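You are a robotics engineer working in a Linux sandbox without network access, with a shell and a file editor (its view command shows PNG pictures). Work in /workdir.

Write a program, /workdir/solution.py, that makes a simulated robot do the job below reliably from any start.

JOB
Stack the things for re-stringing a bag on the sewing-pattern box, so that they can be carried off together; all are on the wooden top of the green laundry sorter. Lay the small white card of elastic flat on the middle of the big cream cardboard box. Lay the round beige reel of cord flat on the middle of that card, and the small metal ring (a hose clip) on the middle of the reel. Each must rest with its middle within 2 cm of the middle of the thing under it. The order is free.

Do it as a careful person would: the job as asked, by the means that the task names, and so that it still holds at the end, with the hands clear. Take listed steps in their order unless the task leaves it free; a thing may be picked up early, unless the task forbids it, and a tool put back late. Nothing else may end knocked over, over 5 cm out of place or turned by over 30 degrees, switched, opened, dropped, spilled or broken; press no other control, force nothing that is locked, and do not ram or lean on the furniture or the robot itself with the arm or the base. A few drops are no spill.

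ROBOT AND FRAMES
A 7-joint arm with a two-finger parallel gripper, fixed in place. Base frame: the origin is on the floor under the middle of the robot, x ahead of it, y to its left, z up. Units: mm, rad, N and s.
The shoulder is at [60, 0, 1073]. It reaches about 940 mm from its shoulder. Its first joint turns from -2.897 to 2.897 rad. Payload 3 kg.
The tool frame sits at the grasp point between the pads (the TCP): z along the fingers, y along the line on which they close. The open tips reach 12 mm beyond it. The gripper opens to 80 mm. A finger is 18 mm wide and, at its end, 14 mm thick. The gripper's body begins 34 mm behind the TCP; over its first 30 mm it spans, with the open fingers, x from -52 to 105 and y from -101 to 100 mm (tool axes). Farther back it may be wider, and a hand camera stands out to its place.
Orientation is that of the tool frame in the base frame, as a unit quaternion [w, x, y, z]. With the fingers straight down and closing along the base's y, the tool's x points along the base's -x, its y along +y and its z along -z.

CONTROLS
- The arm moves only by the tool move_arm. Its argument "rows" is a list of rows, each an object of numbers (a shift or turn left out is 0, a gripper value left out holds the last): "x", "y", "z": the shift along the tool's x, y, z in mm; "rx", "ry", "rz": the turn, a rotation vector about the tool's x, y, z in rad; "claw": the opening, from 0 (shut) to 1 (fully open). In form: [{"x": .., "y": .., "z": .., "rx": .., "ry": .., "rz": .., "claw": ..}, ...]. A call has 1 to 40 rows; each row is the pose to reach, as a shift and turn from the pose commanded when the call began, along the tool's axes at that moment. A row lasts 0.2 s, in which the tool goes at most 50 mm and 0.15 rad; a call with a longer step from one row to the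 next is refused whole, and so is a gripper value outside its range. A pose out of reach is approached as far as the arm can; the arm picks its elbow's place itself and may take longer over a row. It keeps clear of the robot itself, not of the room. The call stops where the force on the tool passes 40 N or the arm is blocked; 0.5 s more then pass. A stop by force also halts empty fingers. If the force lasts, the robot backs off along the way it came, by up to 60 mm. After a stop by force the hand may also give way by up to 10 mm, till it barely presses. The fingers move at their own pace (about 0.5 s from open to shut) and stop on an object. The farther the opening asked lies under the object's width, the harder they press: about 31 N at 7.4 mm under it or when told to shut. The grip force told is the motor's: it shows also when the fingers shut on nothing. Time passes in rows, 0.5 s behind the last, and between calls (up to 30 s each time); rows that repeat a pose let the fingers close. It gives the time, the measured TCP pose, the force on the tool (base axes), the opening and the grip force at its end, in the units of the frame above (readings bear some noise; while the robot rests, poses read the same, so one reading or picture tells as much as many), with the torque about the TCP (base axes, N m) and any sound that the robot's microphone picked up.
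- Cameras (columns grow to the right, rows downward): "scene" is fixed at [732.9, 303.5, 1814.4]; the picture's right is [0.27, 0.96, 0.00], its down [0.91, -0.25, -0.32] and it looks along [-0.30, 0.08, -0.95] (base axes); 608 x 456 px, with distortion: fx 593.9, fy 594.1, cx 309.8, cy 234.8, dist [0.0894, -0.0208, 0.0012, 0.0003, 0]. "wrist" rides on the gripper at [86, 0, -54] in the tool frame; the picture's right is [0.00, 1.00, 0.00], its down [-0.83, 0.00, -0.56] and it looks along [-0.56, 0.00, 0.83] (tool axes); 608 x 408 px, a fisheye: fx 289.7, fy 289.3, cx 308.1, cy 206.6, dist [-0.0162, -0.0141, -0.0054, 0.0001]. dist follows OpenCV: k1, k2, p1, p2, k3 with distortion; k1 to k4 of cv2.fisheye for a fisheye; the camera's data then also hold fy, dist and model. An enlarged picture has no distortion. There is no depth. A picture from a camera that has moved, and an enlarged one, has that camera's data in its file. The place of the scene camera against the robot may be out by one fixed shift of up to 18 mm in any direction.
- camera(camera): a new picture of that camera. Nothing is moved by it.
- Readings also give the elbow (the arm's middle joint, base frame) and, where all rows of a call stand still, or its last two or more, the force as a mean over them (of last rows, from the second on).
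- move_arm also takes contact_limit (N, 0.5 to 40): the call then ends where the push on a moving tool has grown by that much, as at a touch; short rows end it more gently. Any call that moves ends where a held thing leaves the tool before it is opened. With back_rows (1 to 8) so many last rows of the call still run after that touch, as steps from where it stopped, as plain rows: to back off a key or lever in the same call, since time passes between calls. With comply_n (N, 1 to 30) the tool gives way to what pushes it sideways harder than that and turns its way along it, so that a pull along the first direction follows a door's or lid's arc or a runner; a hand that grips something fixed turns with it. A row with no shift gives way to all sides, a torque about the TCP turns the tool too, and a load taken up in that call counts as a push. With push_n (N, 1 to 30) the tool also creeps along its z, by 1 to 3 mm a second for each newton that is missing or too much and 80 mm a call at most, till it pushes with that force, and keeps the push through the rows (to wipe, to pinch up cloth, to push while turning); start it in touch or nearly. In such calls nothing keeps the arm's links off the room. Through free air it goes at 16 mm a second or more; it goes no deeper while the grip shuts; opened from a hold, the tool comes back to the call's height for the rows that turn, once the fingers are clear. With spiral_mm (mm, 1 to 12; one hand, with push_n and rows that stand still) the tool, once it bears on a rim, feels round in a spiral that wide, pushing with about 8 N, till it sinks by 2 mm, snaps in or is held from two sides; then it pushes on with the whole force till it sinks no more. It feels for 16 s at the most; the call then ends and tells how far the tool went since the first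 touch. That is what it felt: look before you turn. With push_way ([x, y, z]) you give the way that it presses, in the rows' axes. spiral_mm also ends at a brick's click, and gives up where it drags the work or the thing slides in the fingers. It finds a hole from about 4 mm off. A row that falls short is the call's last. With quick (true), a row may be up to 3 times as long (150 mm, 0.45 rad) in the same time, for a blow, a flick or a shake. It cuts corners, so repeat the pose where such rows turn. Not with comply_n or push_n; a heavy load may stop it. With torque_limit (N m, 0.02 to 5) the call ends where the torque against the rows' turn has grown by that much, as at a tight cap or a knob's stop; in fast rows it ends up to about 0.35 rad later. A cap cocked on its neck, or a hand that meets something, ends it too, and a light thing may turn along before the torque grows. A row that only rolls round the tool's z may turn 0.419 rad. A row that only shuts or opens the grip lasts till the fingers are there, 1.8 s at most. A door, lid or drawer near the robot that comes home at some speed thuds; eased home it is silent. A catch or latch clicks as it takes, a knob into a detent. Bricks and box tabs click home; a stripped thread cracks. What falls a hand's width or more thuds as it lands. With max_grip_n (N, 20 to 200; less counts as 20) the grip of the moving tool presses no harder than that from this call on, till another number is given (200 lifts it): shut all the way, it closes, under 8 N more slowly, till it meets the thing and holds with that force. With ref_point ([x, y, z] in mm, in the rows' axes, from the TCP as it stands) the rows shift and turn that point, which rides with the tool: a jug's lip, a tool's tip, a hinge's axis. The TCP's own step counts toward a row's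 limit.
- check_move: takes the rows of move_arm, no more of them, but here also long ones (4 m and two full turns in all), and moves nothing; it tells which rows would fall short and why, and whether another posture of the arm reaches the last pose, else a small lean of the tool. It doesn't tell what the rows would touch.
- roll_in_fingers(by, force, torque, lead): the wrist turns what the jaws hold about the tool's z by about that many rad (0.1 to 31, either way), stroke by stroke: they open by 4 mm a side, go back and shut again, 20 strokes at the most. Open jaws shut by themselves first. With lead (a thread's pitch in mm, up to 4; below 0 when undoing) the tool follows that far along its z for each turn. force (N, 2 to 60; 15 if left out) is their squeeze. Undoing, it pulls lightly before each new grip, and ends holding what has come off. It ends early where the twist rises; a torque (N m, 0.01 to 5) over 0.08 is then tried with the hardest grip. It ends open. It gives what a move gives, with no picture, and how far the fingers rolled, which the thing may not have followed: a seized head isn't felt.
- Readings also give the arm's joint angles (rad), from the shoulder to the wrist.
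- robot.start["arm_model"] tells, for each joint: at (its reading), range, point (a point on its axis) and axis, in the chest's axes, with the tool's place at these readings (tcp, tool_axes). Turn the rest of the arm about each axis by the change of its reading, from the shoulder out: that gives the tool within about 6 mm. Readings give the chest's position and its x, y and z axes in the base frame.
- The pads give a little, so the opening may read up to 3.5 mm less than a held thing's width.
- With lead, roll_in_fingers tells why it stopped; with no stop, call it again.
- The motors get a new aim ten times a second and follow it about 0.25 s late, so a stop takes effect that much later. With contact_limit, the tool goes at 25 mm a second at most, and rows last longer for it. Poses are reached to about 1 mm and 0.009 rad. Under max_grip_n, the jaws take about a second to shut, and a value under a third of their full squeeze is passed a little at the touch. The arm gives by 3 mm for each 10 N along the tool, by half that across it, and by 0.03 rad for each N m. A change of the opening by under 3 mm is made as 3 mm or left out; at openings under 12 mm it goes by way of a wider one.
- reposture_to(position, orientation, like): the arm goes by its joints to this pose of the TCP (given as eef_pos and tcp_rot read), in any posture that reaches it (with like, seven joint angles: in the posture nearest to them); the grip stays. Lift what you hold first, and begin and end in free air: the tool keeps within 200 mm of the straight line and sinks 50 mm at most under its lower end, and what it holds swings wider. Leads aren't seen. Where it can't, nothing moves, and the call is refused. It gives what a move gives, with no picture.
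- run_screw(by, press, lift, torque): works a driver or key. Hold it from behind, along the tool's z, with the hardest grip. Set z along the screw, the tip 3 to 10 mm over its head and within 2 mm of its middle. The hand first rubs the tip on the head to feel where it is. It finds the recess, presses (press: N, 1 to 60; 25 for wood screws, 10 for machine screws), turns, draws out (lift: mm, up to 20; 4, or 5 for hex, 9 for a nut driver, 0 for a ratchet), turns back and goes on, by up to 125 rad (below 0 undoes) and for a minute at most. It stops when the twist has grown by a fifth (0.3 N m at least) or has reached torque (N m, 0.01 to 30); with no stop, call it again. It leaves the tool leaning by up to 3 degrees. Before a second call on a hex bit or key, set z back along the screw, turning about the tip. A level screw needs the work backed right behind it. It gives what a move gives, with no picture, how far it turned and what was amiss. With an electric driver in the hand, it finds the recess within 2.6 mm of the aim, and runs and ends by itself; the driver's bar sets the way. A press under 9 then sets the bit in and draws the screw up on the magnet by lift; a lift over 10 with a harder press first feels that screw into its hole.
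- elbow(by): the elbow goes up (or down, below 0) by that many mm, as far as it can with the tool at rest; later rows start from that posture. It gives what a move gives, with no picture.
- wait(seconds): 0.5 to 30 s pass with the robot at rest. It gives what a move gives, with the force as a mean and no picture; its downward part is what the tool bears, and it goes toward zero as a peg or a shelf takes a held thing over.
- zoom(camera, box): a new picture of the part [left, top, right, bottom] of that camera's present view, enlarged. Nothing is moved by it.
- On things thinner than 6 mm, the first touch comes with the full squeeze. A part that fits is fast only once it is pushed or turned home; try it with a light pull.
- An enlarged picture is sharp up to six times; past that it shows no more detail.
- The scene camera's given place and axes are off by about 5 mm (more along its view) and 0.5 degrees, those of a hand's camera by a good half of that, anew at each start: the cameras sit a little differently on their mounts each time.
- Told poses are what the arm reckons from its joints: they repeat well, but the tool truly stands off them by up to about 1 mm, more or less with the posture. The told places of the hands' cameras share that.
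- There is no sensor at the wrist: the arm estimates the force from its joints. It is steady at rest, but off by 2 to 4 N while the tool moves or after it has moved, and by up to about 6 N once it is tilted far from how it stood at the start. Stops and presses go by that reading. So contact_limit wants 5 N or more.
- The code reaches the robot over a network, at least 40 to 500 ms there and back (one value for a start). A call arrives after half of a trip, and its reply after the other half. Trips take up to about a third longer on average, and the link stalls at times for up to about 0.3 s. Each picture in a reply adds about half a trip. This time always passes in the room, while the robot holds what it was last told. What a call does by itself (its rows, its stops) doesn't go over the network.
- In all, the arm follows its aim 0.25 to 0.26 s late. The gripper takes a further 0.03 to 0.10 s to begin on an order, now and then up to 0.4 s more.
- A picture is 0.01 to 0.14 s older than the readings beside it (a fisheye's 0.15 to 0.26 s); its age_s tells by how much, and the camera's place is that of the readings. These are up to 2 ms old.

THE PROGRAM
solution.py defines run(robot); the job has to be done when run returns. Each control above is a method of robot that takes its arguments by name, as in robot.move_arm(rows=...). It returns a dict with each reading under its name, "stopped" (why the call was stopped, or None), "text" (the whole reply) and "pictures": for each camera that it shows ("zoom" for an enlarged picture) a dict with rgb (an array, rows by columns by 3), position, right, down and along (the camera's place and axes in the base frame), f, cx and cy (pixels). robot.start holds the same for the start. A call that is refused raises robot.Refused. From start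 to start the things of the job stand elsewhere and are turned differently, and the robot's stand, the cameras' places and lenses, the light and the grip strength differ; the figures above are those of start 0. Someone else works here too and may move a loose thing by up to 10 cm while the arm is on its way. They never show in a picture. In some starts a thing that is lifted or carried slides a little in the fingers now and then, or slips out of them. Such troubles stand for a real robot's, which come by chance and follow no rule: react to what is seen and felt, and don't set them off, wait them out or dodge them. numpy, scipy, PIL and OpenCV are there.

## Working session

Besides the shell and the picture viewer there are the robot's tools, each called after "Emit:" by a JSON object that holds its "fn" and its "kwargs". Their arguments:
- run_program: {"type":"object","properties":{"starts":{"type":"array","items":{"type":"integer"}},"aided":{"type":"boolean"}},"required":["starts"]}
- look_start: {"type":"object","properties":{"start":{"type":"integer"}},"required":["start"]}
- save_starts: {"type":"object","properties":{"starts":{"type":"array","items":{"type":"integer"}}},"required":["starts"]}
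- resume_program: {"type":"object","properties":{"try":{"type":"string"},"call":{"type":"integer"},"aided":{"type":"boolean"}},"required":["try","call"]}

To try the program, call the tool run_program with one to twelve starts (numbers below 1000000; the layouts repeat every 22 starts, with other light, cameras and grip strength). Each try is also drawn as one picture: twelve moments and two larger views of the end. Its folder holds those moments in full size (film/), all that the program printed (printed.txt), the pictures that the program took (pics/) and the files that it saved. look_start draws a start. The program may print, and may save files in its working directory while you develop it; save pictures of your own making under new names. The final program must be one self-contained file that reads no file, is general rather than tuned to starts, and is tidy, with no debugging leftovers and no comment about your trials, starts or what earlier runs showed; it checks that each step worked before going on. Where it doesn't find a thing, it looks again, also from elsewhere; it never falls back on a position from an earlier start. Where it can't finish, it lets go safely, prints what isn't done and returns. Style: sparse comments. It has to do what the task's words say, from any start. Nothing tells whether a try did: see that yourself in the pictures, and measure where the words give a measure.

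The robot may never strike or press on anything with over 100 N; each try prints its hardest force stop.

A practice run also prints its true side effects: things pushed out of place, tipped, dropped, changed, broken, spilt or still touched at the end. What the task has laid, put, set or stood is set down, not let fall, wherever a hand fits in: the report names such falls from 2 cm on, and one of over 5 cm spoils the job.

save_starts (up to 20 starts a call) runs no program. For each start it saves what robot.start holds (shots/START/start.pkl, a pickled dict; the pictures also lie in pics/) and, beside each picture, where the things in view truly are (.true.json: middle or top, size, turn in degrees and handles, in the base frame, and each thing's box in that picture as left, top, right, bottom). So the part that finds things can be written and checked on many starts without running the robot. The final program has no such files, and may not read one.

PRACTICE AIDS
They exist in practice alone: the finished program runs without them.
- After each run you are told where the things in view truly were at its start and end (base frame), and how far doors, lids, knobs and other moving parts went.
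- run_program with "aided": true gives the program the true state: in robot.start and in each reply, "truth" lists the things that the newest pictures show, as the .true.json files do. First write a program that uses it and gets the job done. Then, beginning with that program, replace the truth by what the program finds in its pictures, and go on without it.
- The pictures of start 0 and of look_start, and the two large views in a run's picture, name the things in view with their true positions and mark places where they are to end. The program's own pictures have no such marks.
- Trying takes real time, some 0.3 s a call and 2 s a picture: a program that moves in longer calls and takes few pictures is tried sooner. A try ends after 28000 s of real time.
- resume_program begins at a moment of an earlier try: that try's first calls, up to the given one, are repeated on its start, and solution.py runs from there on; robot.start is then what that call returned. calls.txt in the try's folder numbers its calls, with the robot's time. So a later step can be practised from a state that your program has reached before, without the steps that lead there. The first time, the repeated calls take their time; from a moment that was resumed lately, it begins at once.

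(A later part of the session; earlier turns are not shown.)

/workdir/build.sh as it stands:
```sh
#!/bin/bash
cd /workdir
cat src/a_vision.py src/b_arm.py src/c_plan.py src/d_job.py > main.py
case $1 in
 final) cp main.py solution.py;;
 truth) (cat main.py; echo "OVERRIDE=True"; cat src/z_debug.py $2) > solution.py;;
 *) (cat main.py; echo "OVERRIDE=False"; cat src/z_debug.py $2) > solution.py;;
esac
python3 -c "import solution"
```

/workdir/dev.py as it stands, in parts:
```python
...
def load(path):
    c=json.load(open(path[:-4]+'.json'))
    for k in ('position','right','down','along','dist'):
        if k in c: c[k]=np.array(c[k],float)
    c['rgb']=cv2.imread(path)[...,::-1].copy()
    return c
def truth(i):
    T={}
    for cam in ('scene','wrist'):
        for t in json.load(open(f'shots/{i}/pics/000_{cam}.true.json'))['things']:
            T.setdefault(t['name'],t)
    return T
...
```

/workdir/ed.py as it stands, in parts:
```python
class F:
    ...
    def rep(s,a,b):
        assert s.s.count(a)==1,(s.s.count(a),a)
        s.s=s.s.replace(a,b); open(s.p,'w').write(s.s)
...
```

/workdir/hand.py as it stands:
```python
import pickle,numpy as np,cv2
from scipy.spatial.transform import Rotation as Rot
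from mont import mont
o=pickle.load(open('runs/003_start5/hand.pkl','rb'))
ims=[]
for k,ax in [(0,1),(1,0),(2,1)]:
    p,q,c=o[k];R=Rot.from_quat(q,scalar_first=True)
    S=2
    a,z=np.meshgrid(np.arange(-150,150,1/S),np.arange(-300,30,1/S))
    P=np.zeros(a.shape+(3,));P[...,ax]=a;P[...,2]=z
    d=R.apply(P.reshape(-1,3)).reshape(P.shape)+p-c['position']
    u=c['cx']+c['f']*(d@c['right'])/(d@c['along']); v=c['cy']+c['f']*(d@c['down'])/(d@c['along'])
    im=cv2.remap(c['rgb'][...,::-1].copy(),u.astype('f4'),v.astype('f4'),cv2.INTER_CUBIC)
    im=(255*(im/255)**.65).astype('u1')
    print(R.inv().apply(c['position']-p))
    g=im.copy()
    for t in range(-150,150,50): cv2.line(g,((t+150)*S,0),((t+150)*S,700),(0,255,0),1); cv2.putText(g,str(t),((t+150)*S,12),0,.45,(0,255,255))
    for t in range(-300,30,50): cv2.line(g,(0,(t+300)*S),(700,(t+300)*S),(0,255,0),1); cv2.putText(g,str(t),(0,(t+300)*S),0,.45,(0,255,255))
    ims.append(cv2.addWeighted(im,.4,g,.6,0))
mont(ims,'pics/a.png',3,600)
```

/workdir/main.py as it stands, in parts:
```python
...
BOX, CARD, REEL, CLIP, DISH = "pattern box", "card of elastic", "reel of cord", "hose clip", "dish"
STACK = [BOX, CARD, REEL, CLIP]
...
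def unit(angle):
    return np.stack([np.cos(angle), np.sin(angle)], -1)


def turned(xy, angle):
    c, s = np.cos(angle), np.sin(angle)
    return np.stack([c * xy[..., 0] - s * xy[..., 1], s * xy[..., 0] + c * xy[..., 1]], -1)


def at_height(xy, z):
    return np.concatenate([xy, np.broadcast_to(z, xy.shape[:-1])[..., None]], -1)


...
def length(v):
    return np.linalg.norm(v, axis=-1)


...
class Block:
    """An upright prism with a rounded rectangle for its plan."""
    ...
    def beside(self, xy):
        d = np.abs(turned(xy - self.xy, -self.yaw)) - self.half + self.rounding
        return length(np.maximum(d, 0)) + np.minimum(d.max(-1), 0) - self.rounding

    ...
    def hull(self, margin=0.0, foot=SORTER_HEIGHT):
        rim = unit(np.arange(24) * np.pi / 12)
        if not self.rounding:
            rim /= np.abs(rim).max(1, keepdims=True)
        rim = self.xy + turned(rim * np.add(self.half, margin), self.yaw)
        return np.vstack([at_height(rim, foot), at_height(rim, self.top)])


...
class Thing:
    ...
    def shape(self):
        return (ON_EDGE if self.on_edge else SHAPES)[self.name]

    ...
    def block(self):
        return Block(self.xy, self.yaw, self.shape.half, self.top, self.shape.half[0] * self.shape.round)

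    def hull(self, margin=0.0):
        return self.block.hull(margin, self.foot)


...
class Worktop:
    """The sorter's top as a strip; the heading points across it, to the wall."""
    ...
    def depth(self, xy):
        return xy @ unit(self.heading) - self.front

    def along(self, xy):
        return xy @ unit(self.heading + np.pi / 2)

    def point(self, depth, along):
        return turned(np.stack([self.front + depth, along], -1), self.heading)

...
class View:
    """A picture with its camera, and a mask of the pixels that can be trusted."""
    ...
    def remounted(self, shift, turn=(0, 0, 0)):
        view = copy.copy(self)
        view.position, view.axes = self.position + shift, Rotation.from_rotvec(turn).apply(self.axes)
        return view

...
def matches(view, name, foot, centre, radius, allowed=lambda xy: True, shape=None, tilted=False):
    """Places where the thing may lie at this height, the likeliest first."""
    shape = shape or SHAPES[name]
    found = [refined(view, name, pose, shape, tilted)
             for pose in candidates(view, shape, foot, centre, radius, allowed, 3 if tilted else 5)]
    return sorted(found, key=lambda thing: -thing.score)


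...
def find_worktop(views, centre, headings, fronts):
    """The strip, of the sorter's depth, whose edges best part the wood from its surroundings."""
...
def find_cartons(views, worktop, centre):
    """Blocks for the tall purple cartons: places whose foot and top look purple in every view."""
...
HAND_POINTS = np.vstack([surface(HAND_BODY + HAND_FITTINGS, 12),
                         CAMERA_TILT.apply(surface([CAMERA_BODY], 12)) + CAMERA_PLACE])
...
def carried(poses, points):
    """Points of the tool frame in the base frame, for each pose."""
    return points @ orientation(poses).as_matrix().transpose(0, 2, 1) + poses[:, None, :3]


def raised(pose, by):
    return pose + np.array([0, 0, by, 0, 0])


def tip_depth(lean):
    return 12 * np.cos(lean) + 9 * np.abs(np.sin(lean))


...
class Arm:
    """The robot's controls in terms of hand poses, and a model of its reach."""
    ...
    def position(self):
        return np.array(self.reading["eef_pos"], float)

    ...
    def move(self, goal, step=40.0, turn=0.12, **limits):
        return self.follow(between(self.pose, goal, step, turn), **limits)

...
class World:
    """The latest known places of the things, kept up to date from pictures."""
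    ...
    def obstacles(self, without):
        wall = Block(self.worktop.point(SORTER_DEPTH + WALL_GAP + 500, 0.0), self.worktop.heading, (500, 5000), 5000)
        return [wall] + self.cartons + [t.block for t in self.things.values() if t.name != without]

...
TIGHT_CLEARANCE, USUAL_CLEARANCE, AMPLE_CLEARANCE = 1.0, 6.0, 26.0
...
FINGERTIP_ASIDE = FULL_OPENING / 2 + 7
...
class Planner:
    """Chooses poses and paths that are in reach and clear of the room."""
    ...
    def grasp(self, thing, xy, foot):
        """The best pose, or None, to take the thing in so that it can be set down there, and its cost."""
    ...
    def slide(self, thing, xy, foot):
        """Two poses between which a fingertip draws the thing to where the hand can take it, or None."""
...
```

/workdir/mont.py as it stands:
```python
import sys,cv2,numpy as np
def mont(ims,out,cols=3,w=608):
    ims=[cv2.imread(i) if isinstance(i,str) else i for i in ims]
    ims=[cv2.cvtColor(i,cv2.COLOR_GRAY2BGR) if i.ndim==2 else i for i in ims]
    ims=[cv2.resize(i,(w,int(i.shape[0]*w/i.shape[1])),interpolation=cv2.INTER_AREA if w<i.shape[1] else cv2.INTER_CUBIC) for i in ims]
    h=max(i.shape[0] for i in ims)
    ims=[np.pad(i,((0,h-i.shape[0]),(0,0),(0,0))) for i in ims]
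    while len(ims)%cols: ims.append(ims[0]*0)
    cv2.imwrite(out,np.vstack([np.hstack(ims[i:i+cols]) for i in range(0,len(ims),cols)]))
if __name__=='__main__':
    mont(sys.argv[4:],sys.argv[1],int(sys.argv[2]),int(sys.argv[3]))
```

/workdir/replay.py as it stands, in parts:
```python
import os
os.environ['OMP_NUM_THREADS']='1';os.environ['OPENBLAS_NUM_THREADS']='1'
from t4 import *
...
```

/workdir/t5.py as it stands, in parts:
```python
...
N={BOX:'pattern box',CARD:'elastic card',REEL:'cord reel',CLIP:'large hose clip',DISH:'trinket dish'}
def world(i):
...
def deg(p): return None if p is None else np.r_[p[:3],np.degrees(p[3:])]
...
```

Emit:
{"fn": "run_program", "kwargs": {"starts": [18,20], "aided": true}}

```text
start 18: the program ran to its end; ended at 130 s after 66 calls; force stops 0; side effects: none; picture: runs/028_start18/film.png
truly, at the start (base frame, mm): elastic card middle [493.0, 199.0, 873.0], turned 45.0 degrees; pattern box middle [378.0, 569.0, 903.0], turned -123.0 degrees; cord reel middle [263.0, 351.0, 878.0], turned 152.0 degrees; large hose clip middle [619.0, 426.0, 872.0], turned 91.0 degrees; coin middle [106.0, 667.0, 877.0], turned 75.0 degrees; door key middle [123.0, 683.0, 880.0], turned 105.0 degrees; trinket dish middle [123.0, 683.0, 880.0], turned 75.0 degrees; coin middle [145.0, 677.0, 877.0], turned 155.0 degrees; coin middle [112.0, 703.0, 879.0], turned 114.0 degrees
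truly, at the end (base frame, mm): elastic card middle [377.0, 569.0, 943.0], turned 45.0 degrees; pattern box middle [378.0, 569.0, 903.0], turned -123.0 degrees; cord reel middle [378.0, 570.0, 958.0], turned 152.0 degrees; large hose clip middle [619.0, 426.0, 872.0], turned 91.0 degrees; colour catcher box middle [588.0, 292.0, 948.0], turned -45.0 degrees; colour catcher box middle [629.0, 331.0, 948.0], turned -43.0 degrees; colour catcher box middle [682.0, 204.0, 948.0], turned -42.0 degrees; colour catcher box middle [722.0, 240.0, 948.0], turned -47.0 degrees; sorter right drawer middle [600.0, 142.0, 751.0], slid to 0.0 (shut 0.0, open 257.0)
truly, parts that move: sorter middle drawer slides from 0 (shut) to 257 (open) mm: 0 at the start, 0 to 0 on the way, 0 at the end; sorter left drawer slides from 0 (shut) to 257 (open) mm: 0 at the start, 0 to 0 on the way, 0 at the end; sorter right drawer slides from 0 (shut) to 257 (open) mm: 0 at the start, 0 to 0 on the way, 0 at the end
slide hose clip [618.9 428.3]
Trying again: the hose clip lies in a tight place.
slide hose clip [618.7 428.5]
Not done: the hand cannot get at the hose clip. Not known to be stacked: hose clip.

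start 20: the program ran to its end; ended at 116 s after 66 calls; force stops 0; side effects: none; picture: runs/028_start20/film.png
truly, at the start (base frame, mm): elastic card middle [665.0, -282.0, 873.0], turned 0.0 degrees; pattern box middle [734.0, 41.0, 903.0], turned 81.0 degrees; cord reel middle [563.0, 190.0, 878.0], turned 0.0 degrees; large hose clip middle [922.0, -166.0, 872.0], turned -91.0 degrees; colour catcher box middle [772.0, -359.0, 948.0], turned -90.0 degrees
truly, at the end (base frame, mm): elastic card middle [735.0, 41.0, 943.0], turned 11.0 degrees; pattern box middle [734.0, 41.0, 903.0], turned 81.0 degrees; cord reel middle [737.0, 41.0, 958.0], turned 0.0 degrees; large hose clip middle [922.0, -166.0, 872.0], turned -91.0 degrees; colour catcher box middle [772.0, -359.0, 948.0], turned -90.0 degrees; colour catcher box middle [829.0, -361.0, 948.0], turned -88.0 degrees; colour catcher box middle [777.0, -488.0, 948.0], turned -87.0 degrees; colour catcher box middle [831.0, -491.0, 948.0], turned -92.0 degrees
truly, parts that move: sorter middle drawer slides from 0 (shut) to 257 (open) mm: 0 at the start, 0 to 0 on the way, 0 at the end; sorter left drawer slides from 0 (shut) to 257 (open) mm: 0 at the start, 0 to 0 on the way, 0 at the end; sorter right drawer slides from 0 (shut) to 257 (open) mm: 0 at the start, 0 to 0 on the way, 0 at the end
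slide hose clip [ 920.  -164.7]
Trying again: the hose clip lies in a tight place.
slide hose clip [ 919.6 -164.9]
Not done: the hand cannot get at the hose clip. Not known to be stacked: hose clip.
```

```bash
cd /workdir && grep "top " runs/028_start18/log.txt | cut -c1-150; grep "top " runs/028_start20/log.txt | cut -c1-150; grep "hose" runs/028_start{18,20}/log.txt | cut -c1-170; python3 hand.py
```

```text
   top 44.6 399 cartons [701.2 280.9][ 81.  144.9]
   top 45.4 385 cartons [655.5 304.8][ 67.9 137.2] dist 238 true 290 stickout 6
   top 45.4 385 cartons [665.3 266.8][101.  136.5] dist -42 true 10 stickout 2
   top 45.4 384 cartons [693.2 293.6][ 97.1 142.8] dist 2 true 10 stickout 0
   top 45.2 384 cartons [665.3 265.8][100.5 136. ] dist 260 true 289 stickout 3
   top 45.4 385 cartons [729.  263.6][ 97.7 188.5] dist 210 true 219 stickout -2
   top 45.4 385 cartons [729.5 263.8][ 97.9 188.9] dist 276 true 284 stickout -1
   top 45.2 384 cartons [831.7 171.1][ 96.1 317.8] dist 20 true 22 stickout 0
   top 45.2 384 cartons [835.  177.9][ 96.  318.8] dist 21 true 22 stickout 4
   top 45.2 384 cartons [834.6 175.3][ 95.7 317.9] dist 293 true 291 stickout 3
   top 45.2 384 cartons [835.3 178.1][ 96.  318.3] dist 29 true 29 stickout 4
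   top 45.2 384 cartons [833.1 185.1][ 88.  321.8] dist 22 true 23 stickout 6
   top 0.2 551 cartons [ 816.9 -422. ][129.5  51.5] dist 332 true 343 stickout 13
   top 0.0 531 cartons [ 844.4 -473.6][200.   99.5] dist 313 true 343 stickout -7
   top 0.4 531 cartons [ 845.1 -488.8][186.5 101. ] dist 17 true 23 stickout -2
   top 0.2 530 cartons [ 845.5 -489.7][185.   99.5] dist 26 true 28 stickout 1
   top 0.2 530 cartons [ 845.3 -489.3][186.5  99.5] dist 346 true 348 stickout -1
   top 0.0 531 cartons [ 843.2 -431.8][129.5  98. ] dist 493 true 495 stickout -2
   top 0.2 531 cartons [ 845.8 -489.7][186.5  99.5] dist 343 true 344 stickout -1
   top 0.2 531 cartons [ 854.3 -604.6][ 94.2 303.8] dist 152 true 151 stickout 1
   top 0.2 531 cartons [ 854.6 -604.3][ 93.7 316.3] dist 127 true 139 stickout 1
   top 0.2 531 cartons [ 851.2 -500.5][ 95.  213.9] dist 331 true 345 stickout 1
   top 0.2 531 cartons [ 855.1 -597.5][ 93.6 313.4] dist 134 true 150 stickout 1
   top 0.2 531 cartons [ 854.8 -603.7][ 93.5 316.1] dist 128 true 140 stickout 2
runs/028_start18/log.txt:   see 001_zoom hose [633.8 432.4] foot 868 score 0.32 ERR [14.8  6.4] dz 0 dyaw 45
runs/028_start18/log.txt:   see 055_zoom hose [618.9 428.3] foot 868 score 0.35 ERR [-0.1  2.3] dz 0 dyaw 5
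runs/028_start18/log.txt:slide hose clip [618.9 428.3]
runs/028_start18/log.txt:Trying again: the hose clip lies in a tight place.
runs/028_start18/log.txt:   see 063_zoom hose [618.7 428.5] foot 868 score 0.35 ERR [-0.3  2.5] dz 0 dyaw 5
runs/028_start18/log.txt:slide hose clip [618.7 428.5]
runs/028_start18/log.txt:Not done: the hand cannot get at the hose clip. Not known to be stacked: hose clip.
runs/028_start20/log.txt:   see 001_zoom hose [ 934.1 -167.9] foot 868 score 0.36 ERR [12.1 -1.9] dz 0 dyaw -1
runs/028_start20/log.txt:   see 055_zoom hose [ 920.  -164.7] foot 868 score 0.34 ERR [-2.   1.3] dz 0 dyaw -5
runs/028_start20/log.txt:slide hose clip [ 920.  -164.7]
runs/028_start20/log.txt:Trying again: the hose clip lies in a tight place.
runs/028_start20/log.txt:   see 063_zoom hose [ 919.6 -164.9] foot 868 score 0.35 ERR [-2.4  1.1] dz 0 dyaw -5
runs/028_start20/log.txt:slide hose clip [ 919.6 -164.9]
runs/028_start20/log.txt:Not done: the hand cannot get at the hose clip. Not known to be stacked: hose clip.
[-628.44832519  -52.5957233    -1.51408437]
[  53.00113869 -628.04528101   -2.6256997 ]
[628.9469032   41.57070003  -2.53768624]
```

View /workdir/pics/a.png

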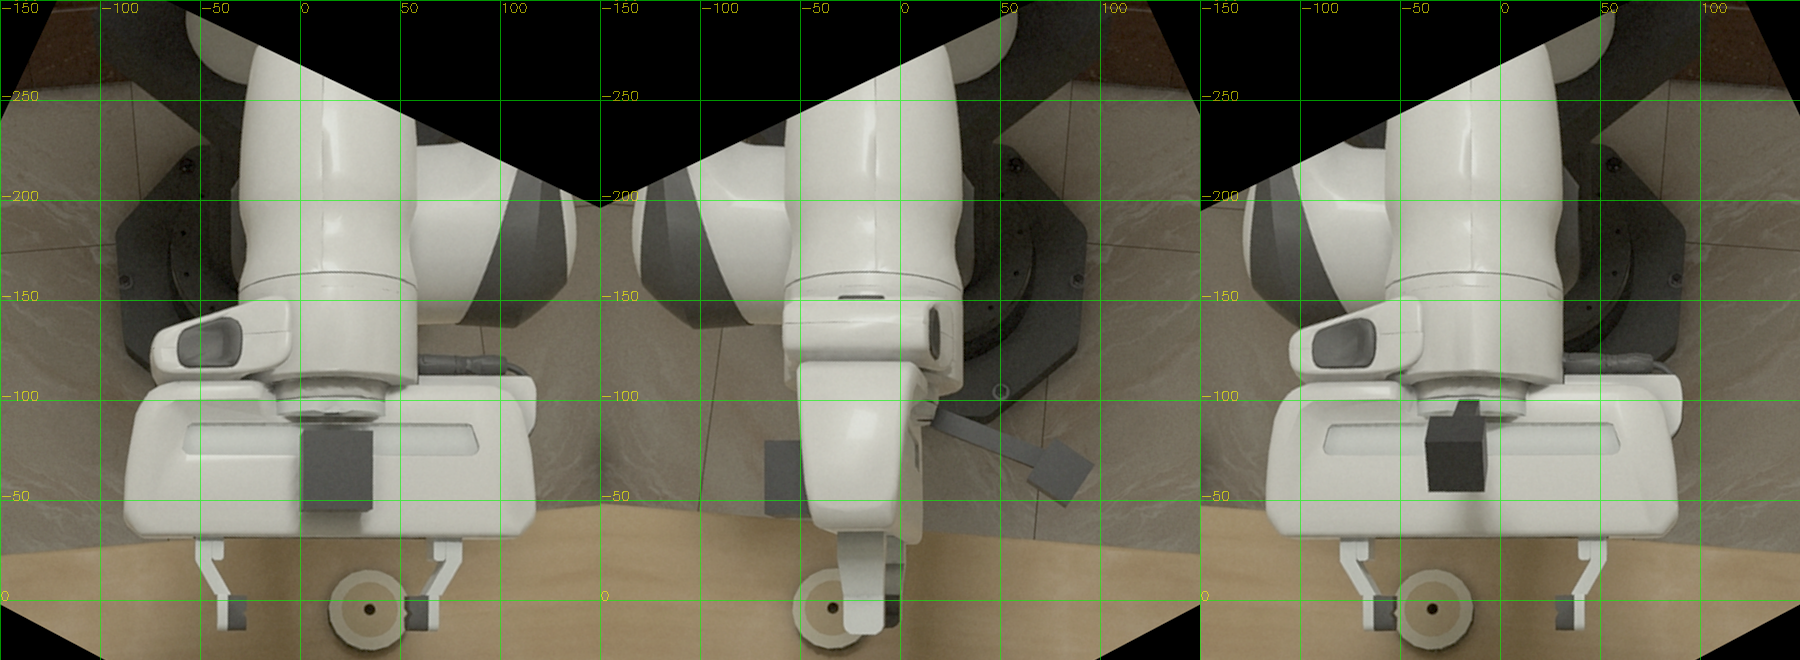

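```bash
cd /workdir && grep -rn -- "-85" src_v2 | head -3; cat > src/x_touch.py <<'E'

def run(robot):
    arm=Arm(robot); w=Worktop(np.pi/4,383.)
    def P(depth,along,z,h,l): return np.array([*w.point(float(depth),float(along)),z,np.pi/4+np.radians(h),np.radians(l)])
    arm.move(P(200,50,1120,0,0))
    for h,l,d0,d1 in ((0,0,305,375),(45,0,270,345),(-45,0,270,345),(20,0,290,360),(0,30,360,402),(0,35,365,406),(90,0,280,325),(-90,0,280,325)):
        arm.move(P(240,50,1100,h,l)); arm.move(P(d0,50,1100,h,l),20)
        s=arm.move(P(d1,50,1100,h,l),2.5,contact_limit=6)
        p=arm.pose; m=w.depth(carried(p[None],HAND_POINTS)[0,:,:2]).max()
        print(h,l,'tcp depth',w.depth(p[:2]).round(1),'model extreme',m.round(1),arm.reading['ft_force'],(s or '')[:60])
        arm.move(P(240,50,1100,h,l))
E
(cat main.py src/x_touch.py) > solution.py
```

```text
src_v2/b_arm.py:16:    ((-85, 0), (-90, 0), (-155, -108)),
```

Emit:
{"fn": "run_program", "kwargs": {"starts": [18], "aided": true}}

```text
start 18: the program ran to its end; ended at 103 s after 38 calls; force stops 0; side effects: none; picture: runs/029_start18/film.png
truly, at the start (base frame, mm): elastic card middle [493.0, 199.0, 873.0], turned 45.0 degrees; pattern box middle [378.0, 569.0, 903.0], turned -123.0 degrees; cord reel middle [263.0, 351.0, 878.0], turned 152.0 degrees; large hose clip middle [619.0, 426.0, 872.0], turned 91.0 degrees; coin middle [106.0, 667.0, 877.0], turned 75.0 degrees; door key middle [123.0, 683.0, 880.0], turned 105.0 degrees; trinket dish middle [123.0, 683.0, 880.0], turned 75.0 degrees; coin middle [145.0, 677.0, 877.0], turned 155.0 degrees; coin middle [112.0, 703.0, 879.0], turned 114.0 degrees
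truly, at the end (base frame, mm): elastic card middle [493.0, 199.0, 873.0], turned 45.0 degrees; pattern box middle [378.0, 569.0, 903.0], turned -123.0 degrees; cord reel middle [263.0, 351.0, 878.0], turned 152.0 degrees; large hose clip middle [619.0, 426.0, 872.0], turned 91.0 degrees; colour catcher box middle [588.0, 292.0, 948.0], turned -45.0 degrees; colour catcher box middle [629.0, 331.0, 948.0], turned -43.0 degrees; sorter middle drawer middle [336.0, 407.0, 751.0], slid to 0.0 (shut 0.0, open 257.0); coin middle [145.0, 677.0, 877.0], turned 155.0 degrees; door key middle [123.0, 683.0, 880.0], turned 105.0 degrees; trinket dish middle [123.0, 683.0, 880.0], turned 75.0 degrees; colour catcher box middle [682.0, 204.0, 948.0], turned -42.0 degrees; colour catcher box middle [722.0, 240.0, 948.0], turned -47.0 degrees
truly, parts that move: sorter middle drawer slides from 0 (shut) to 257 (open) mm: 0 at the start, 0 to 0 on the way, 0 at the end
0 0 tcp depth 364.9 model extreme 449.6 [-0.6, 0.5, 0.9] stopped in row 12: the force on the tool changed by as much 
45 0 tcp depth 334.0 model extreme 457.7 [-0.1, 0.6, 0.7] stopped in row 13: the force on the tool changed by as much 
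-45 0 tcp depth 335.6 model extreme 431.0 [-1.9, -2.6, 1.4] stopped in row 13: the force on the tool changed by as much 
20 0 tcp depth 359.6 model extreme 470.3 [-0.4, -1.5, -0.1] stopped in row 15: the force on the tool changed by as much 
0 30 tcp depth 394.6 model extreme 419.9 [0.1, 1.5, 1.5] stopped in row 16: the force on the tool changed by as much 
0 35 tcp depth 401.0 model extreme 420.4 [0.3, 1.0, 2.7] stopped in row 17: the force on the tool changed by as much 
90 0 tcp depth 316.5 model extreme 419.7 [-0.8, -0.7, 0.9] stopped in row 17: the force on the tool changed by as much 
-90 0 tcp depth 312.7 model extreme 416.7 [0.3, -0.5, 0.0] stopped in row 15: the force on the tool changed by as much
```

```bash
cd /workdir && cat > t15.py <<'E'
from t5 import *
import re
def tw(i):
    S=pickle.load(open(f'shots/{i}/start.pkl','rb'));T=truth(i);W=World()
    for n in N:
        if N[n] in T: t=T[N[n]];W.things[n]=Thing(n,np.array(t['centre'][:2],float),868.,np.radians(t['yaw']))
    h=0. if i%22==20 else np.pi/4
    box=W.things[BOX];v=View(S['pictures']['scene']);b=matches(v,BOX,868,box.xy,50)[0];v=v.remounted(at_height(box.xy-b.xy,0.))
    w=find_worktop([v],box.xy,[h],np.arange(-411,0));w.front=33+round((w.front-33)/50)*50;W.worktop=w
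    c=find_cartons([v],w,box.xy)
    a=max(w.along(b.hull()[:,:2]).max() for b in c)-57 if c else -410
    a=round((a+9.5)/50)*50-9.5
    W.cartons=cartons(w,a)
    return Arm(types.SimpleNamespace(start=S)),W,a
def cartons(w,a):
    return [Block(w.point(239.+d,a+l),w.heading+np.radians(y),(55,20),1028.) for d,l,y in((0,0,-90),(57,-2,-88),(5,-129,-87),(59,-132,-92))]
if __name__=='__main__':
  for i in range(22):
    arm,W,a=tw(i);w=W.worktop;o=f'{i:2d} f{w.front} a{a:.0f} '
    for n in STACK:
        if n not in W.things: continue
        t=W.things[n];h=t.hull()[:,:2]
        o+=f"| {n[:4]} d{w.depth(t.xy):3.0f} ({w.depth(h).min():3.0f},{411-w.depth(h).max():3.0f}) al{w.along(t.xy)-a:4.0f} r{length(t.xy-(60,0)):.0f} c{min(b.beside(h).min() for b in W.cartons):3.0f} o{min(q.block.beside(h).min() for q in W.things.values() if q is not t):3.0f} "
    print(o)
E
python3 t15.py
```

```text
 0 f533 a-410 | patt d105 (-18,183) al 401 r596 c247 o 61 | card d 44 ( 17,341) al 162 r573 c162 o 38 | reel d286 (254, 93) al 531 r794 c445 o 61 | hose d111 ( 98,287) al  88 r663 c 99 o 38 
 1 f433 a-560 | patt d207 ( 88, 85) al 409 r607 c273 o 76 | card d 80 ( 53,305) al 109 r623 c113 o 62 | reel d334 (302, 45) al 646 r736 c561 o115 | hose d105 ( 92,293) al 226 r575 c193 o 62 
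 2 f533 a-360 | patt d261 (129, 17) al 226 r757 c 61 o 66 | card d 52 ( 26,332) al 343 r544 c282 o 65 | reel d 97 ( 65,282) al 480 r610 c411 o 65 | hose d120 (107,277) al   5 r686 c 85 o113 
 3 f533 a-360 | patt d278 (147,  2) al 452 r780 c262 o 77 | card d 87 ( 61,297) al 165 r597 c125 o184 | reel d 52 ( 21,327) al 473 r565 c418 o 77 | hose d349 (336, 48) al 164 r854 c103 o158 
 4 f483 a-310 | patt d264 (136, 20) al 314 r706 c156 o 54 | card d 77 ( 51,307) al  17 r575 c115 o 35 | reel d293 (261, 86) al 476 r763 c391 o 53 | hose d152 (139,246) al  17 r643 c 54 o 35 
 5 f583 a-410 | patt d299 (182, -4) al 461 r845 c325 o 71 | card d135 (109,249) al  98 r727 c 57 o157 | reel d 79 ( 47,300) al 391 r620 c332 o 72 | hose d211 (198,187) al 304 r754 c236 o 71 
 6 f483 a-410 | patt d206 (116,116) al 402 r647 c237 o 38 | card d279 (253,105) al 151 r752 c 53 o103 | reel d 52 ( 20,327) al 477 r505 c421 o 35 | hose d 90 ( 77,307) al 110 r590 c127 o149 
 7 f533 a-310 | patt d278 (180, 35) al 391 r779 c214 o 47 | card d106 ( 79,279) al 385 r608 c301 o 57 | reel d258 (226,121) al 579 r811 c492 o 47 | hose d301 (287, 97) al 180 r796 c114 o 88 
 8 f583 a-410 | patt d 87 (-15,221) al 361 r628 c197 o 78 | card d 92 ( 65,293) al 103 r685 c101 o 94 | reel d 70 ( 38,309) al 591 r651 c524 o 77 | hose d246 (233,151) al 224 r800 c155 o 93 
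 9 f483 a-310 | patt d151 ( 48,158) al 414 r609 c255 o104 | card d 52 ( 26,332) al 115 r516 c141 o133 | reel d373 (341,  7) al 575 r870 c493 o141 | hose d369 (356, 29) al 309 r811 c248 o104 
10 f533 a-310 | patt d110 (-10,180) al 469 r634 c346 o 92 | card d290 (264, 94) al 203 r783 c106 o156 | reel d 54 ( 22,325) al 667 r676 c602 o 92 | hose d 94 ( 81,304) al 190 r590 c171 o156 
11 f483 a-360 | patt d296 (174, -6) al 430 r745 c279 o 84 | card d 99 ( 72,286) al 117 r575 c 96 o167 | reel d 40 (  8,340) al 408 r489 c364 o114 | hose d282 (269,116) al 249 r726 c182 o 83 
12 f533 a-310 | patt d285 (154, -5) al 306 r777 c117 o 53 | card d 74 ( 48,310) al 259 r565 c200 o 53 | reel d 55 ( 24,324) al 698 r696 c632 o284 | hose d 90 ( 77,308) al 371 r590 c328 o 56 
13 f583 a-310 | patt d153 ( 34,139) al 289 r694 c141 o 23 | card d 97 ( 70,288) al -42 r708 c 96 o 27 | reel d 55 ( 23,324) al 437 r619 c384 o 23 | hose d163 (150,235) al -65 r778 c 44 o 27 
14 f483 a-410 | patt d303 (221, 26) al 354 r744 c188 o 22 | card d281 (254,104) al 113 r765 c 15 o 40 | reel d141 (109,238) al 415 r583 c337 o 50 | hose d265 (252,133) al 209 r723 c141 o 22 
15 f583 a-310 | patt d264 (141, 24) al 362 r810 c213 o 41 | card d 42 ( 16,342) al 235 r584 c203 o 33 | reel d 75 ( 43,304) al 346 r620 c293 o 38 | hose d115 (102,283) al 190 r660 c157 o 33 
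16 f533 a-310 | patt d119 (-10,163) al 312 r611 c196 o 54 | card d183 (156,202) al 141 r685 c 45 o 54 | reel d257 (225,122) al 490 r780 c403 o 57 | hose d 72 ( 59,326) al  72 r596 c134 o 75 
17 f533 a-360 | patt d279 (149,  3) al 405 r774 c245 o 64 | card d 95 ( 68,290) al  14 r659 c 98 o107 | reel d 77 ( 45,302) al 451 r583 c388 o 64 | hose d194 (181,204) al 153 r704 c 88 o107 
18 f383 a-210 | patt d287 (162,  0) al 345 r652 c190 o103 | card d106 ( 80,278) al   2 r477 c 86 o197 | reel d 51 ( 19,328) al 272 r405 c242 o104 | hose d356 (343, 42) al  73 r703 c 33 o187 
19 f533 a-410 | patt d240 (119, 50) al 433 r733 c290 o 57 | card d188 (161,197) al 188 r701 c 91 o 90 | reel d 48 ( 16,331) al 550 r569 c491 o 58 | hose d311 (298, 87) al 265 r808 c198 o 84 
20 f533 a-360 | patt d201 (105,114) al 401 r675 c224 o 81 | card d132 (106,252) al  78 r667 c 60 o174 | reel d 30 ( -2,349) al 550 r538 c498 o 81 | hose d389 (376,  9) al 194 r878 c145 o139 
21 f583 a-410 | patt d265 (148, 30) al 537 r823 c397 o 52 | card d208 (182,176) al 178 r772 c 81 o 35 | reel d 76 ( 44,303) al 473 r626 c410 o 52 | hose d207 (194,191) al 269 r754 c201 o 35 
```

```bash
cd /workdir && cp -r src src_v3 && cat ed.py && cat > t6.py <<'E'
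import os,time
os.environ['OMP_NUM_THREADS']='1';os.environ['OPENBLAS_NUM_THREADS']='1'
from t15 import *
from multiprocessing import Pool
arm,_=world(0)
def sample_world(seed):
    rng=np.random.default_rng(seed);W=World();w=W.worktop=Worktop(rng.choice([np.pi/4,0.]),rng.choice([383,433,483,483,533,533,583])-1.)
    a=rng.choice([-410,-410,-360,-360,-310,-310,-210.]);W.cartons=[Block(w.point(272.,a-80.),w.heading,(55,137),1028.)]
    W.things[DISH]=Thing(DISH,w.point(rng.uniform(135,260),a+rng.uniform(600,720)),868.)
    for n in STACK:
        while 1:
            t=Thing(n,w.point(rng.uniform(30,395),a+rng.uniform(-70,720)),868.,w.heading if n==CARD else rng.uniform(0,7))
            h=t.hull()[:,:2]
            if not 400<length(t.xy-(60,0))<882 or w.depth(h).max()>(415 if n==BOX else 406) or (n==BOX and not 85<w.depth(t.xy)<305): continue
            if w.depth(t.xy)>300 and w.along(t.xy)-a<55: continue
            if all(b.beside(h).min()>20 and t.block.beside(b.xy)>0 for b in W.obstacles(None)[1:]): break
        W.things[n]=t
    return W,a
def one(seed):
    W,a=sample_world(seed);P=Planner(arm,W);box=W.things[BOX];foot=box.top;out=[];w=W.worktop
    for n in STACK[1:]:
        t=W.things[n];g=P.grasp(t,box.xy,foot)[0]
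        if g is None:
            t0=time.time();alt=P.slide(t,box.xy,foot);tight=''
            if not alt:
                P.least_clearance=TIGHT_CLEARANCE;tight='TIGHT';g=P.grasp(t,box.xy,foot)[0];alt=(g,g) if g is not None else P.slide(t,box.xy,foot)
            out.append(f"{seed} {n[:4]} {tight} {'aside' if alt else 'NONE'} depth {w.depth(t.xy):.0f} al {w.along(t.xy)-a:.0f} r {length(t.xy-(60,0)):.0f} carton {W.cartons[0].beside(t.xy):.0f} box {box.block.beside(t.xy):.0f} {time.time()-t0:.0f}s {alt and (deg(alt[0])[3:]-(np.degrees(w.heading),0),turned((alt[1]-alt[0])[:2],-w.heading))}")
        W.things[n]=replace(t,xy=box.xy,foot=foot);foot+=t.shape.height
    return out
if __name__=='__main__':
    R=Pool().map(one,range(int(sys.argv[1])) if len(sys.argv)==2 else map(int,sys.argv[1:]),1)
    print('\n'.join([x for x in sum(R,[])]));print(sum(any('NONE' in x for x in r) for r in R),'of',len(R),'aside',sum(any('aside' in x for x in r) for r in R))
E
python3 - <<'E'
from ed import F
f=F('b_')
f.rep('''HAND_BODY = [((-23, 23), (-103, 103), (-64, -33)), ((-31, 31), (-102, 104), (-126, -64))]
HAND_FITTINGS = [
''','''HAND_BODY = [((-22, 22), (-103, 103), (-64, -33)), ((-31, 31), (-86, 86), (-126, -64))]
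HAND_FITTINGS = [
    ((-22, 22), (-103, 104), (-134, -64)),
''')
f.rep('((-85, 0), (-90, 0), (-155, -108))','((-41, 41), (-75, 0), (-153, -108))')
f.rep('((-53, -24), (-18, 18), (-82, -41))','((-52, -24), (-18, 18), (-82, -42))')
f=F('a_'); f.rep('WALL_GAP = 3.0','WALL_GAP = 5.0')
E
./build.sh dev; git diff --stat 2>/dev/null | tail -1; grep -n "WALL_GAP =\|HAND_BODY =" main.py; python3 t14.py; time python3 t6.py 200
```

```text
class F:
    def __init__(s,n): s.p=[f for f in __import__('glob').glob(f'/workdir/src/{n}*.py')][0]; s.s=open(s.p).read()
    def rep(s,a,b):
        assert s.s.count(a)==1,(s.s.count(a),a)
        s.s=s.s.replace(a,b); open(s.p,'w').write(s.s)
    def span(s,a,b,new):
        i=s.s.index(a);j=s.s.index(b,i)
        s.s=s.s[:i]+new+s.s[j:]; open(s.p,'w').write(s.s)
22:WALL_GAP = 5.0
556:HAND_BODY = [((-22, 22), (-103, 103), (-64, -33)), ((-31, 31), (-86, 86), (-126, -64))]
18 [  60.     0.2 1073.1]
 grasp [0. 0.] -9.1 615.0 621.0
 grasp [ 0. -5.] -10.0 633.0 640.0
 grasp [-10.  -5.] -16.8 633.0 641.0
 grasp [-10.   0.] -17.5 615.0 621.0
 grasp [10. -5.] -19.7 633.0 640.0
 press [20.  0.] -0.4 595.0 10.9
 press [10.  0.] -1.4 602.0 11.8
 press [0. 0.] -5.1 610.0 15.1
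 press [20. -5.] -5.1 612.0 15.2
 press [-10.   0.] -6.4 619.0 16.4
20 [  60.    -0.2 1073.1]
 grasp [ 0. 30.] 3.0 702.0 700.0
 grasp [-10.  30.] 0.2 700.0 698.0
 grasp [10. 30.] 0.2 706.0 705.0
 grasp [ 0. 25.] -2.4 713.0 713.0
 grasp [10. 25.] -5.1 717.0 717.0
 press [10. 30.] 8.4 689.0 6.4
 press [20. 30.] 5.4 688.0 8.1
 press [150. -45.] 5.7 669.0 8.9
 press [ 0. 30.] 3.0 693.0 10.2
 press [150. -40.] 2.8 675.0 10.4
0 reel  aside depth 355 al 109 r 864 carton 59 box 205 3s (array([-90.,  30.]), array([-52.,  30.]))
2 hose  aside depth 340 al 439 r 713 carton 382 box 76 5s (array([ 90., -15.]), array([ 0., 30.]))
3 hose  aside depth 385 al 166 r 748 carton 123 box 373 2s (array([10., 30.]), array([-52.,  30.]))
9 card  aside depth 300 al 151 r 840 carton 94 box 235 4s (array([190., -20.]), array([-15.,  26.]))
11 hose  aside depth 328 al 364 r 675 carton 307 box 33 11s (array([ 40., -10.]), array([ -0., 100.]))
24 reel  aside depth 329 al 493 r 801 carton 436 box 62 7s (array([ 0., 20.]), array([-50. ,  86.6]))
26 hose TIGHT NONE depth 377 al 56 r 855 carton 50 box 306 2s None
33 hose  aside depth 177 al 96 r 655 carton 55 box 41 6s (array([-150.,  -45.]), array([-26., -15.]))
36 card  aside depth 350 al 124 r 764 carton 71 box 114 14s (array([-70.,  30.]), array([-60.,  -0.]))
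50 hose  aside depth 389 al 387 r 865 carton 336 box 142 2s (array([-10.,  30.]), array([-52., -30.]))
51 reel  aside depth 251 al 113 r 792 carton 56 box 82 7s (array([140., -25.]), array([15., 26.]))
52 card  aside depth 314 al 360 r 787 carton 303 box 68 10s (array([-10.,  10.]), array([-30.,  52.]))
54 card  aside depth 375 al 96 r 796 carton 62 box 344 7s (array([20.,  5.]), array([-86.6,  50. ]))
60 reel  aside depth 361 al 310 r 800 carton 255 box 62 8s (array([ 0., 15.]), array([  0., -60.]))
64 card TIGHT NONE depth 316 al 473 r 879 carton 416 box 67 3s None
67 reel TIGHT NONE depth 363 al 106 r 825 carton 61 box 90 5s None
75 reel  aside depth 361 al 129 r 785 carton 79 box 156 7s (array([10.,  0.]), array([ 0., 60.]))
76 reel  aside depth 360 al 208 r 846 carton 155 box 119 5s (array([-10.,  20.]), array([-30.,  52.]))
78 hose  aside depth 366 al 304 r 795 carton 250 box 103 5s (array([150., -30.]), array([-50. , -86.6]))
91 card  aside depth 370 al 235 r 753 carton 183 box 99 11s (array([ 0., 25.]), array([-15., -26.]))
98 hose TIGHT NONE depth 321 al 171 r 866 carton 114 box 63 1s None
99 reel  aside depth 372 al 229 r 798 carton 177 box 76 9s (array([140., -20.]), array([-86.6, -50. ]))
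100 reel  aside depth 345 al 561 r 831 carton 505 box 64 5s (array([40., 10.]), array([-30.,  52.]))
104 hose  aside depth 309 al 229 r 792 carton 172 box 51 5s (array([-80., -15.]), array([-15., -26.]))
107 card TIGHT aside depth 366 al 159 r 856 carton 109 box 125 3s (array([ 0., 25.]), array([0., 0.]))
108 reel  aside depth 359 al 222 r 851 carton 168 box 84 6s (array([130., -15.]), array([-52., -30.]))
118 hose TIGHT NONE depth 310 al 406 r 861 carton 349 box 40 1s None
123 hose TIGHT aside depth 346 al 507 r 869 carton 451 box 64 1s (array([20., 25.]), array([-50. ,  86.6]))
127 card  aside depth 327 al 142 r 671 carton 85 box 224 11s (array([-90.,   0.]), array([-30.,   0.]))
149 hose TIGHT aside depth 361 al 86 r 724 carton 45 box 123 11s (array([20.,  0.]), array([ -0., 100.]))
150 hose  aside depth 386 al 659 r 789 carton 605 box 158 2s (array([200., -45.]), array([-30.,  52.]))
151 card  aside depth 377 al 397 r 820 carton 343 box 68 5s (array([10., 30.]), array([-75. , 129.9]))
156 hose  aside depth 179 al 71 r 605 carton 40 box 58 9s (array([-60.,  10.]), array([-52., -30.]))
159 hose TIGHT aside depth 390 al 177 r 881 carton 135 box 138 1s (array([ 0., 30.]), array([0., 0.]))
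164 hose  aside depth 375 al 245 r 716 carton 194 box 72 6s (array([ 0., 20.]), array([-105. ,  181.9]))
165 hose TIGHT NONE depth 291 al 121 r 719 carton 64 box 35 4s None
167 card  aside depth 364 al 492 r 741 carton 436 box 75 11s (array([ 0., 10.]), array([ 0., 60.]))
169 hose  aside depth 234 al 130 r 695 carton 73 box 68 8s (array([-90.,  -5.]), array([15., 26.]))
170 hose TIGHT aside depth 343 al 284 r 815 carton 227 box 67 8s (array([180., -25.]), array([  0., 150.]))
172 hose TIGHT aside depth 350 al 251 r 740 carton 195 box 58 11s (array([30., -5.]), array([ -0., 100.]))
179 reel  aside depth 243 al 123 r 817 carton 66 box 77 8s (array([-90.,  -5.]), array([-150.,    0.]))
181 reel  aside depth 365 al 256 r 838 carton 203 box 66 3s (array([ 0., 25.]), array([  0., 100.]))
186 hose TIGHT NONE depth 359 al 156 r 827 carton 104 box 93 3s None
192 card  aside depth 343 al 139 r 859 carton 83 box 133 3s (array([ 90., -40.]), array([-60.,   0.]))
194 card  aside depth 326 al 285 r 858 carton 228 box 81 4s (array([140., -20.]), array([-86.6, -50. ]))
199 reel  aside depth 340 al 160 r 829 carton 104 box 95 5s (array([-90., -10.]), array([-30.,   0.]))
7 of 200 aside 39
real	4m17.801s
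user	7m42.594s
sys	0m42.118s
```

```bash
cd /workdir && cat > src/x_drag.py <<'E'

np.set_printoptions(precision=1,suppress=True,linewidth=200)
def run(robot):
    arm=Arm(robot); H=np.pi/4
    def truth(o=None):
        for cam in ('wrist','scene'):
            for t in (o or robot.camera(camera=cam))['truth']:
                if t['name']=='large hose clip': return t
            o=None
    t=truth(robot.start); home=np.array(t['centre'][:2])
    # lean, contact-centre offset (ahead, aside), drag way (deg from heading)
    for lean,ox,oy,way in TESTS:
        L=np.radians(lean); xy=np.array(t['centre'][:2])
        low=12*np.sin(L)-9*np.cos(L)*np.sign(lean)
        p=np.array([*(xy+turned(np.array([ox-low,oy+FINGERTIP_ASIDE]),H)),877+tip_depth(L),H,L])
        arm.move(raised(p,40)); arm.move(raised(p,8),10)
        s=arm.move(raised(p,-5),1.5,contact_limit=6); dz=arm.position[2]-p[2]
        p[2]=arm.position[2]-2; arm.move(p); f0=arm.reading['ft_force']
        e=p+np.r_[40*unit(H+np.radians(way)),0,0,0]
        s2=arm.move(e,4,contact_limit=15); f1=arm.reading['ft_force']; m=truth(arm.reading)
        arm.move(raised(e,35),12); t=truth(arm.reading)
        print(lean,(ox,oy),way,'touch',bool(s),round(dz,1),'F',f0[2],turned(np.array(f1[:2]),-H-np.radians(way)),f1[2],'jam' if s2 else '','tilt',m and m['tilt'],t['tilt'],'moved',turned(t['centre'][:2]-xy,-H-np.radians(way)),t['centre'][2])
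        if t['tilt']>30 and t['tilt']<150 or t['centre'][2]>880: break
TESTS=[(0,0,7,90),(0,0,7,-90),(0,0,7,0),(0,-7,0,180),(0,-7,0,90),(0,-10,0,-90),(0,5,5,45),(0,-8,-8,-135),(0,-8,8,90),(0,0,-12,-90),
(30,6,0,0),(30,-6,0,180),(30,-9,0,0),(30,-9,0,180),(30,-6,0,90),(30,0,-7,-90),(30,0,0,0),(30,0,7,180),
(15,0,7,90),(15,0,0,-90),(15,0,7,0),(15,-7,0,180),(-20,7,0,0),(-20,0,0,180),(5,-7,0,90),(0,0,0,-90)]
E
(cat main.py src/x_drag.py) > solution.py
```

```text
(no output)
```

Emit:
{"fn": "run_program", "kwargs": {"starts": [10], "aided": true}}

```text
start 10: the program ran to its end; ended at 316 s after 156 calls; force stops 0; side effects: none; picture: runs/030_start10/film.png
truly, at the start (base frame, mm): elastic card middle [657.0, 507.0, 873.0], turned 45.0 degrees; pattern box middle [342.0, 568.0, 903.0], turned -127.0 degrees; cord reel middle [162.0, 668.0, 878.0], turned 68.0 degrees; large hose clip middle [528.0, 359.0, 872.0], turned 42.0 degrees
truly, at the end (base frame, mm): elastic card middle [657.0, 507.0, 873.0], turned 45.0 degrees; pattern box middle [341.0, 568.0, 903.0], turned -127.0 degrees; cord reel middle [162.0, 668.0, 878.0], turned 68.0 degrees; large hose clip middle [512.0, 340.0, 872.0], turned 48.0 degrees; sorter middle drawer middle [513.0, 442.0, 751.0], slid to 0.0 (shut 0.0, open 257.0); colour catcher box middle [765.0, 327.0, 948.0], turned -45.0 degrees; colour catcher box middle [806.0, 366.0, 948.0], turned -43.0 degrees; sorter right drawer middle [777.0, 178.0, 751.0], slid to 0.0 (shut 0.0, open 257.0); colour catcher box middle [859.0, 239.0, 948.0], turned -42.0 degrees; colour catcher box middle [899.0, 275.0, 948.0], turned -47.0 degrees; sorter left drawer middle [248.0, 706.0, 751.0], slid to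 0.0 (shut 0.0, open 257.0)
truly, parts that move: sorter middle drawer slides from 0 (shut) to 257 (open) mm: 0 at the start, 0 to 0 on the way, 0 at the end; sorter right drawer slides from 0 (shut) to 257 (open) mm: 0 at the start, 0 to 0 on the way, 0 at the end; sorter left drawer slides from 0 (shut) to 257 (open) mm: 0 at the start, 0 to 0 on the way, 0 at the end
0 (0, 7) 90 touch True 0.4 F 0.7 [-5.   0.9] 7.5  tilt 0 0 moved [36.1  0.7] 872.0
0 (0, 7) -90 touch True 0.2 F 1.1 [-1.8 -1.7] 9.3  tilt 0 0 moved [36.8 -0. ] 872.0
0 (0, 7) 0 touch True 0.2 F 1.5 [-3.8 -1.1] 6.6  tilt 0 0 moved [37.5 -0.7] 872.0
0 (-7, 0) 180 touch True 0.4 F 2.7 [-3.5  2.3] 6.1  tilt 0 0 moved [36.8  1.4] 872.0
0 (-7, 0) 90 touch True 0.2 F 3.1 [-5.1  1.3] 7.9  tilt 0 0 moved [38.2  1.4] 872.0
0 (-10, 0) -90 touch True 0.3 F 3.0 [-2.4 -0.1] 8.6  tilt 0 0 moved [33.9  1.4] 872.0
0 (5, 5) 45 touch True 0.1 F 3.1 [-5.4 -2.7] 6.8  tilt 0 0 moved [35. -2.] 872.0
0 (-8, -8) -135 touch True 0.4 F 2.4 [-2.   1.7] 5.4  tilt 0 0 moved [38. -0.] 872.0
0 (-8, 8) 90 touch True -0.1 F 2.3 [-5.5  0.8] 6.1  tilt 0 0 moved [36.8  1.4] 872.0
0 (0, -12) -90 touch True 0.3 F 2.6 [-1.9 -1.5] 5.7  tilt 0 0 moved [38.2 -0. ] 872.0
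30 (6, 0) 0 touch True 0.3 F 0.8 [-1.4 -2.8] -1.0 jam tilt 0 0 moved [38.9 -0.7] 872.0
30 (-6, 0) 180 touch True 0.3 F 1.7 [-5.7  2.5] 4.5  tilt 0 0 moved [41.  0.] 872.0
30 (-9, 0) 0 touch True 0.4 F 2.4 [-1.7 -4.4] 5.8  tilt 0 0 moved [38.9  0.7] 872.0
30 (-9, 0) 180 touch True 0.3 F 0.3 [-3.3  3. ] 4.1  tilt 1 0 moved [39.6  0. ] 872.0
30 (-6, 0) 90 touch True 0.1 F 1.4 [-6.5  0.3] 3.5  tilt 0 0 moved [38.2  0. ] 872.0
30 (0, -7) -90 touch True -0.1 F 1.1 [-0.  -0.8] 6.0  tilt 0 0 moved [38.9 -0.7] 872.0
30 (0, 0) 0 touch True 0.0 F 3.3 [-1.1 -1.7] 0.1 jam tilt 0 0 moved [20.5 -0.7] 872.0
30 (0, 7) 180 touch True 0.4 F 3.5 [-2.8  2. ] 3.1  tilt 0 0 moved [38.9  0.7] 872.0
15 (0, 7) 90 touch True 0.3 F 0.3 [-6.3 -0.9] 5.5  tilt 0 0 moved [39.6  1.4] 872.0
15 (0, 0) -90 touch True 0.3 F 3.5 [-3.2 -1.1] 7.9  tilt 0 0 moved [37.5  0.7] 872.0
15 (0, 7) 0 touch True 0.3 F 1.8 [-2.1 -2.1] 4.7  tilt 0 0 moved [38.2  0. ] 872.0
15 (-7, 0) 180 touch True 0.3 F 2.6 [-4.7  4.1] 5.2  tilt 0 0 moved [38.9  0.7] 872.0
-20 (7, 0) 0 touch True 0.2 F 1.5 [-1.4 -0. ] 3.4  tilt 0 0 moved [38.9 -0.7] 872.0
-20 (0, 0) 180 touch True 0.4 F 1.9 [-2.7 -0. ] 4.4  tilt 0 0 moved [39.6  0. ] 872.0
5 (-7, 0) 90 touch True 0.6 F 2.6 [-4.1 -1.4] 5.2  tilt 0 0 moved [38.2  0. ] 872.0
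0 (0, 0) -90 touch True 0.6 F 1.4 [-2.8 -0.9] 7.2  tilt 0 0 moved [35.4  1.4] 872.0
```

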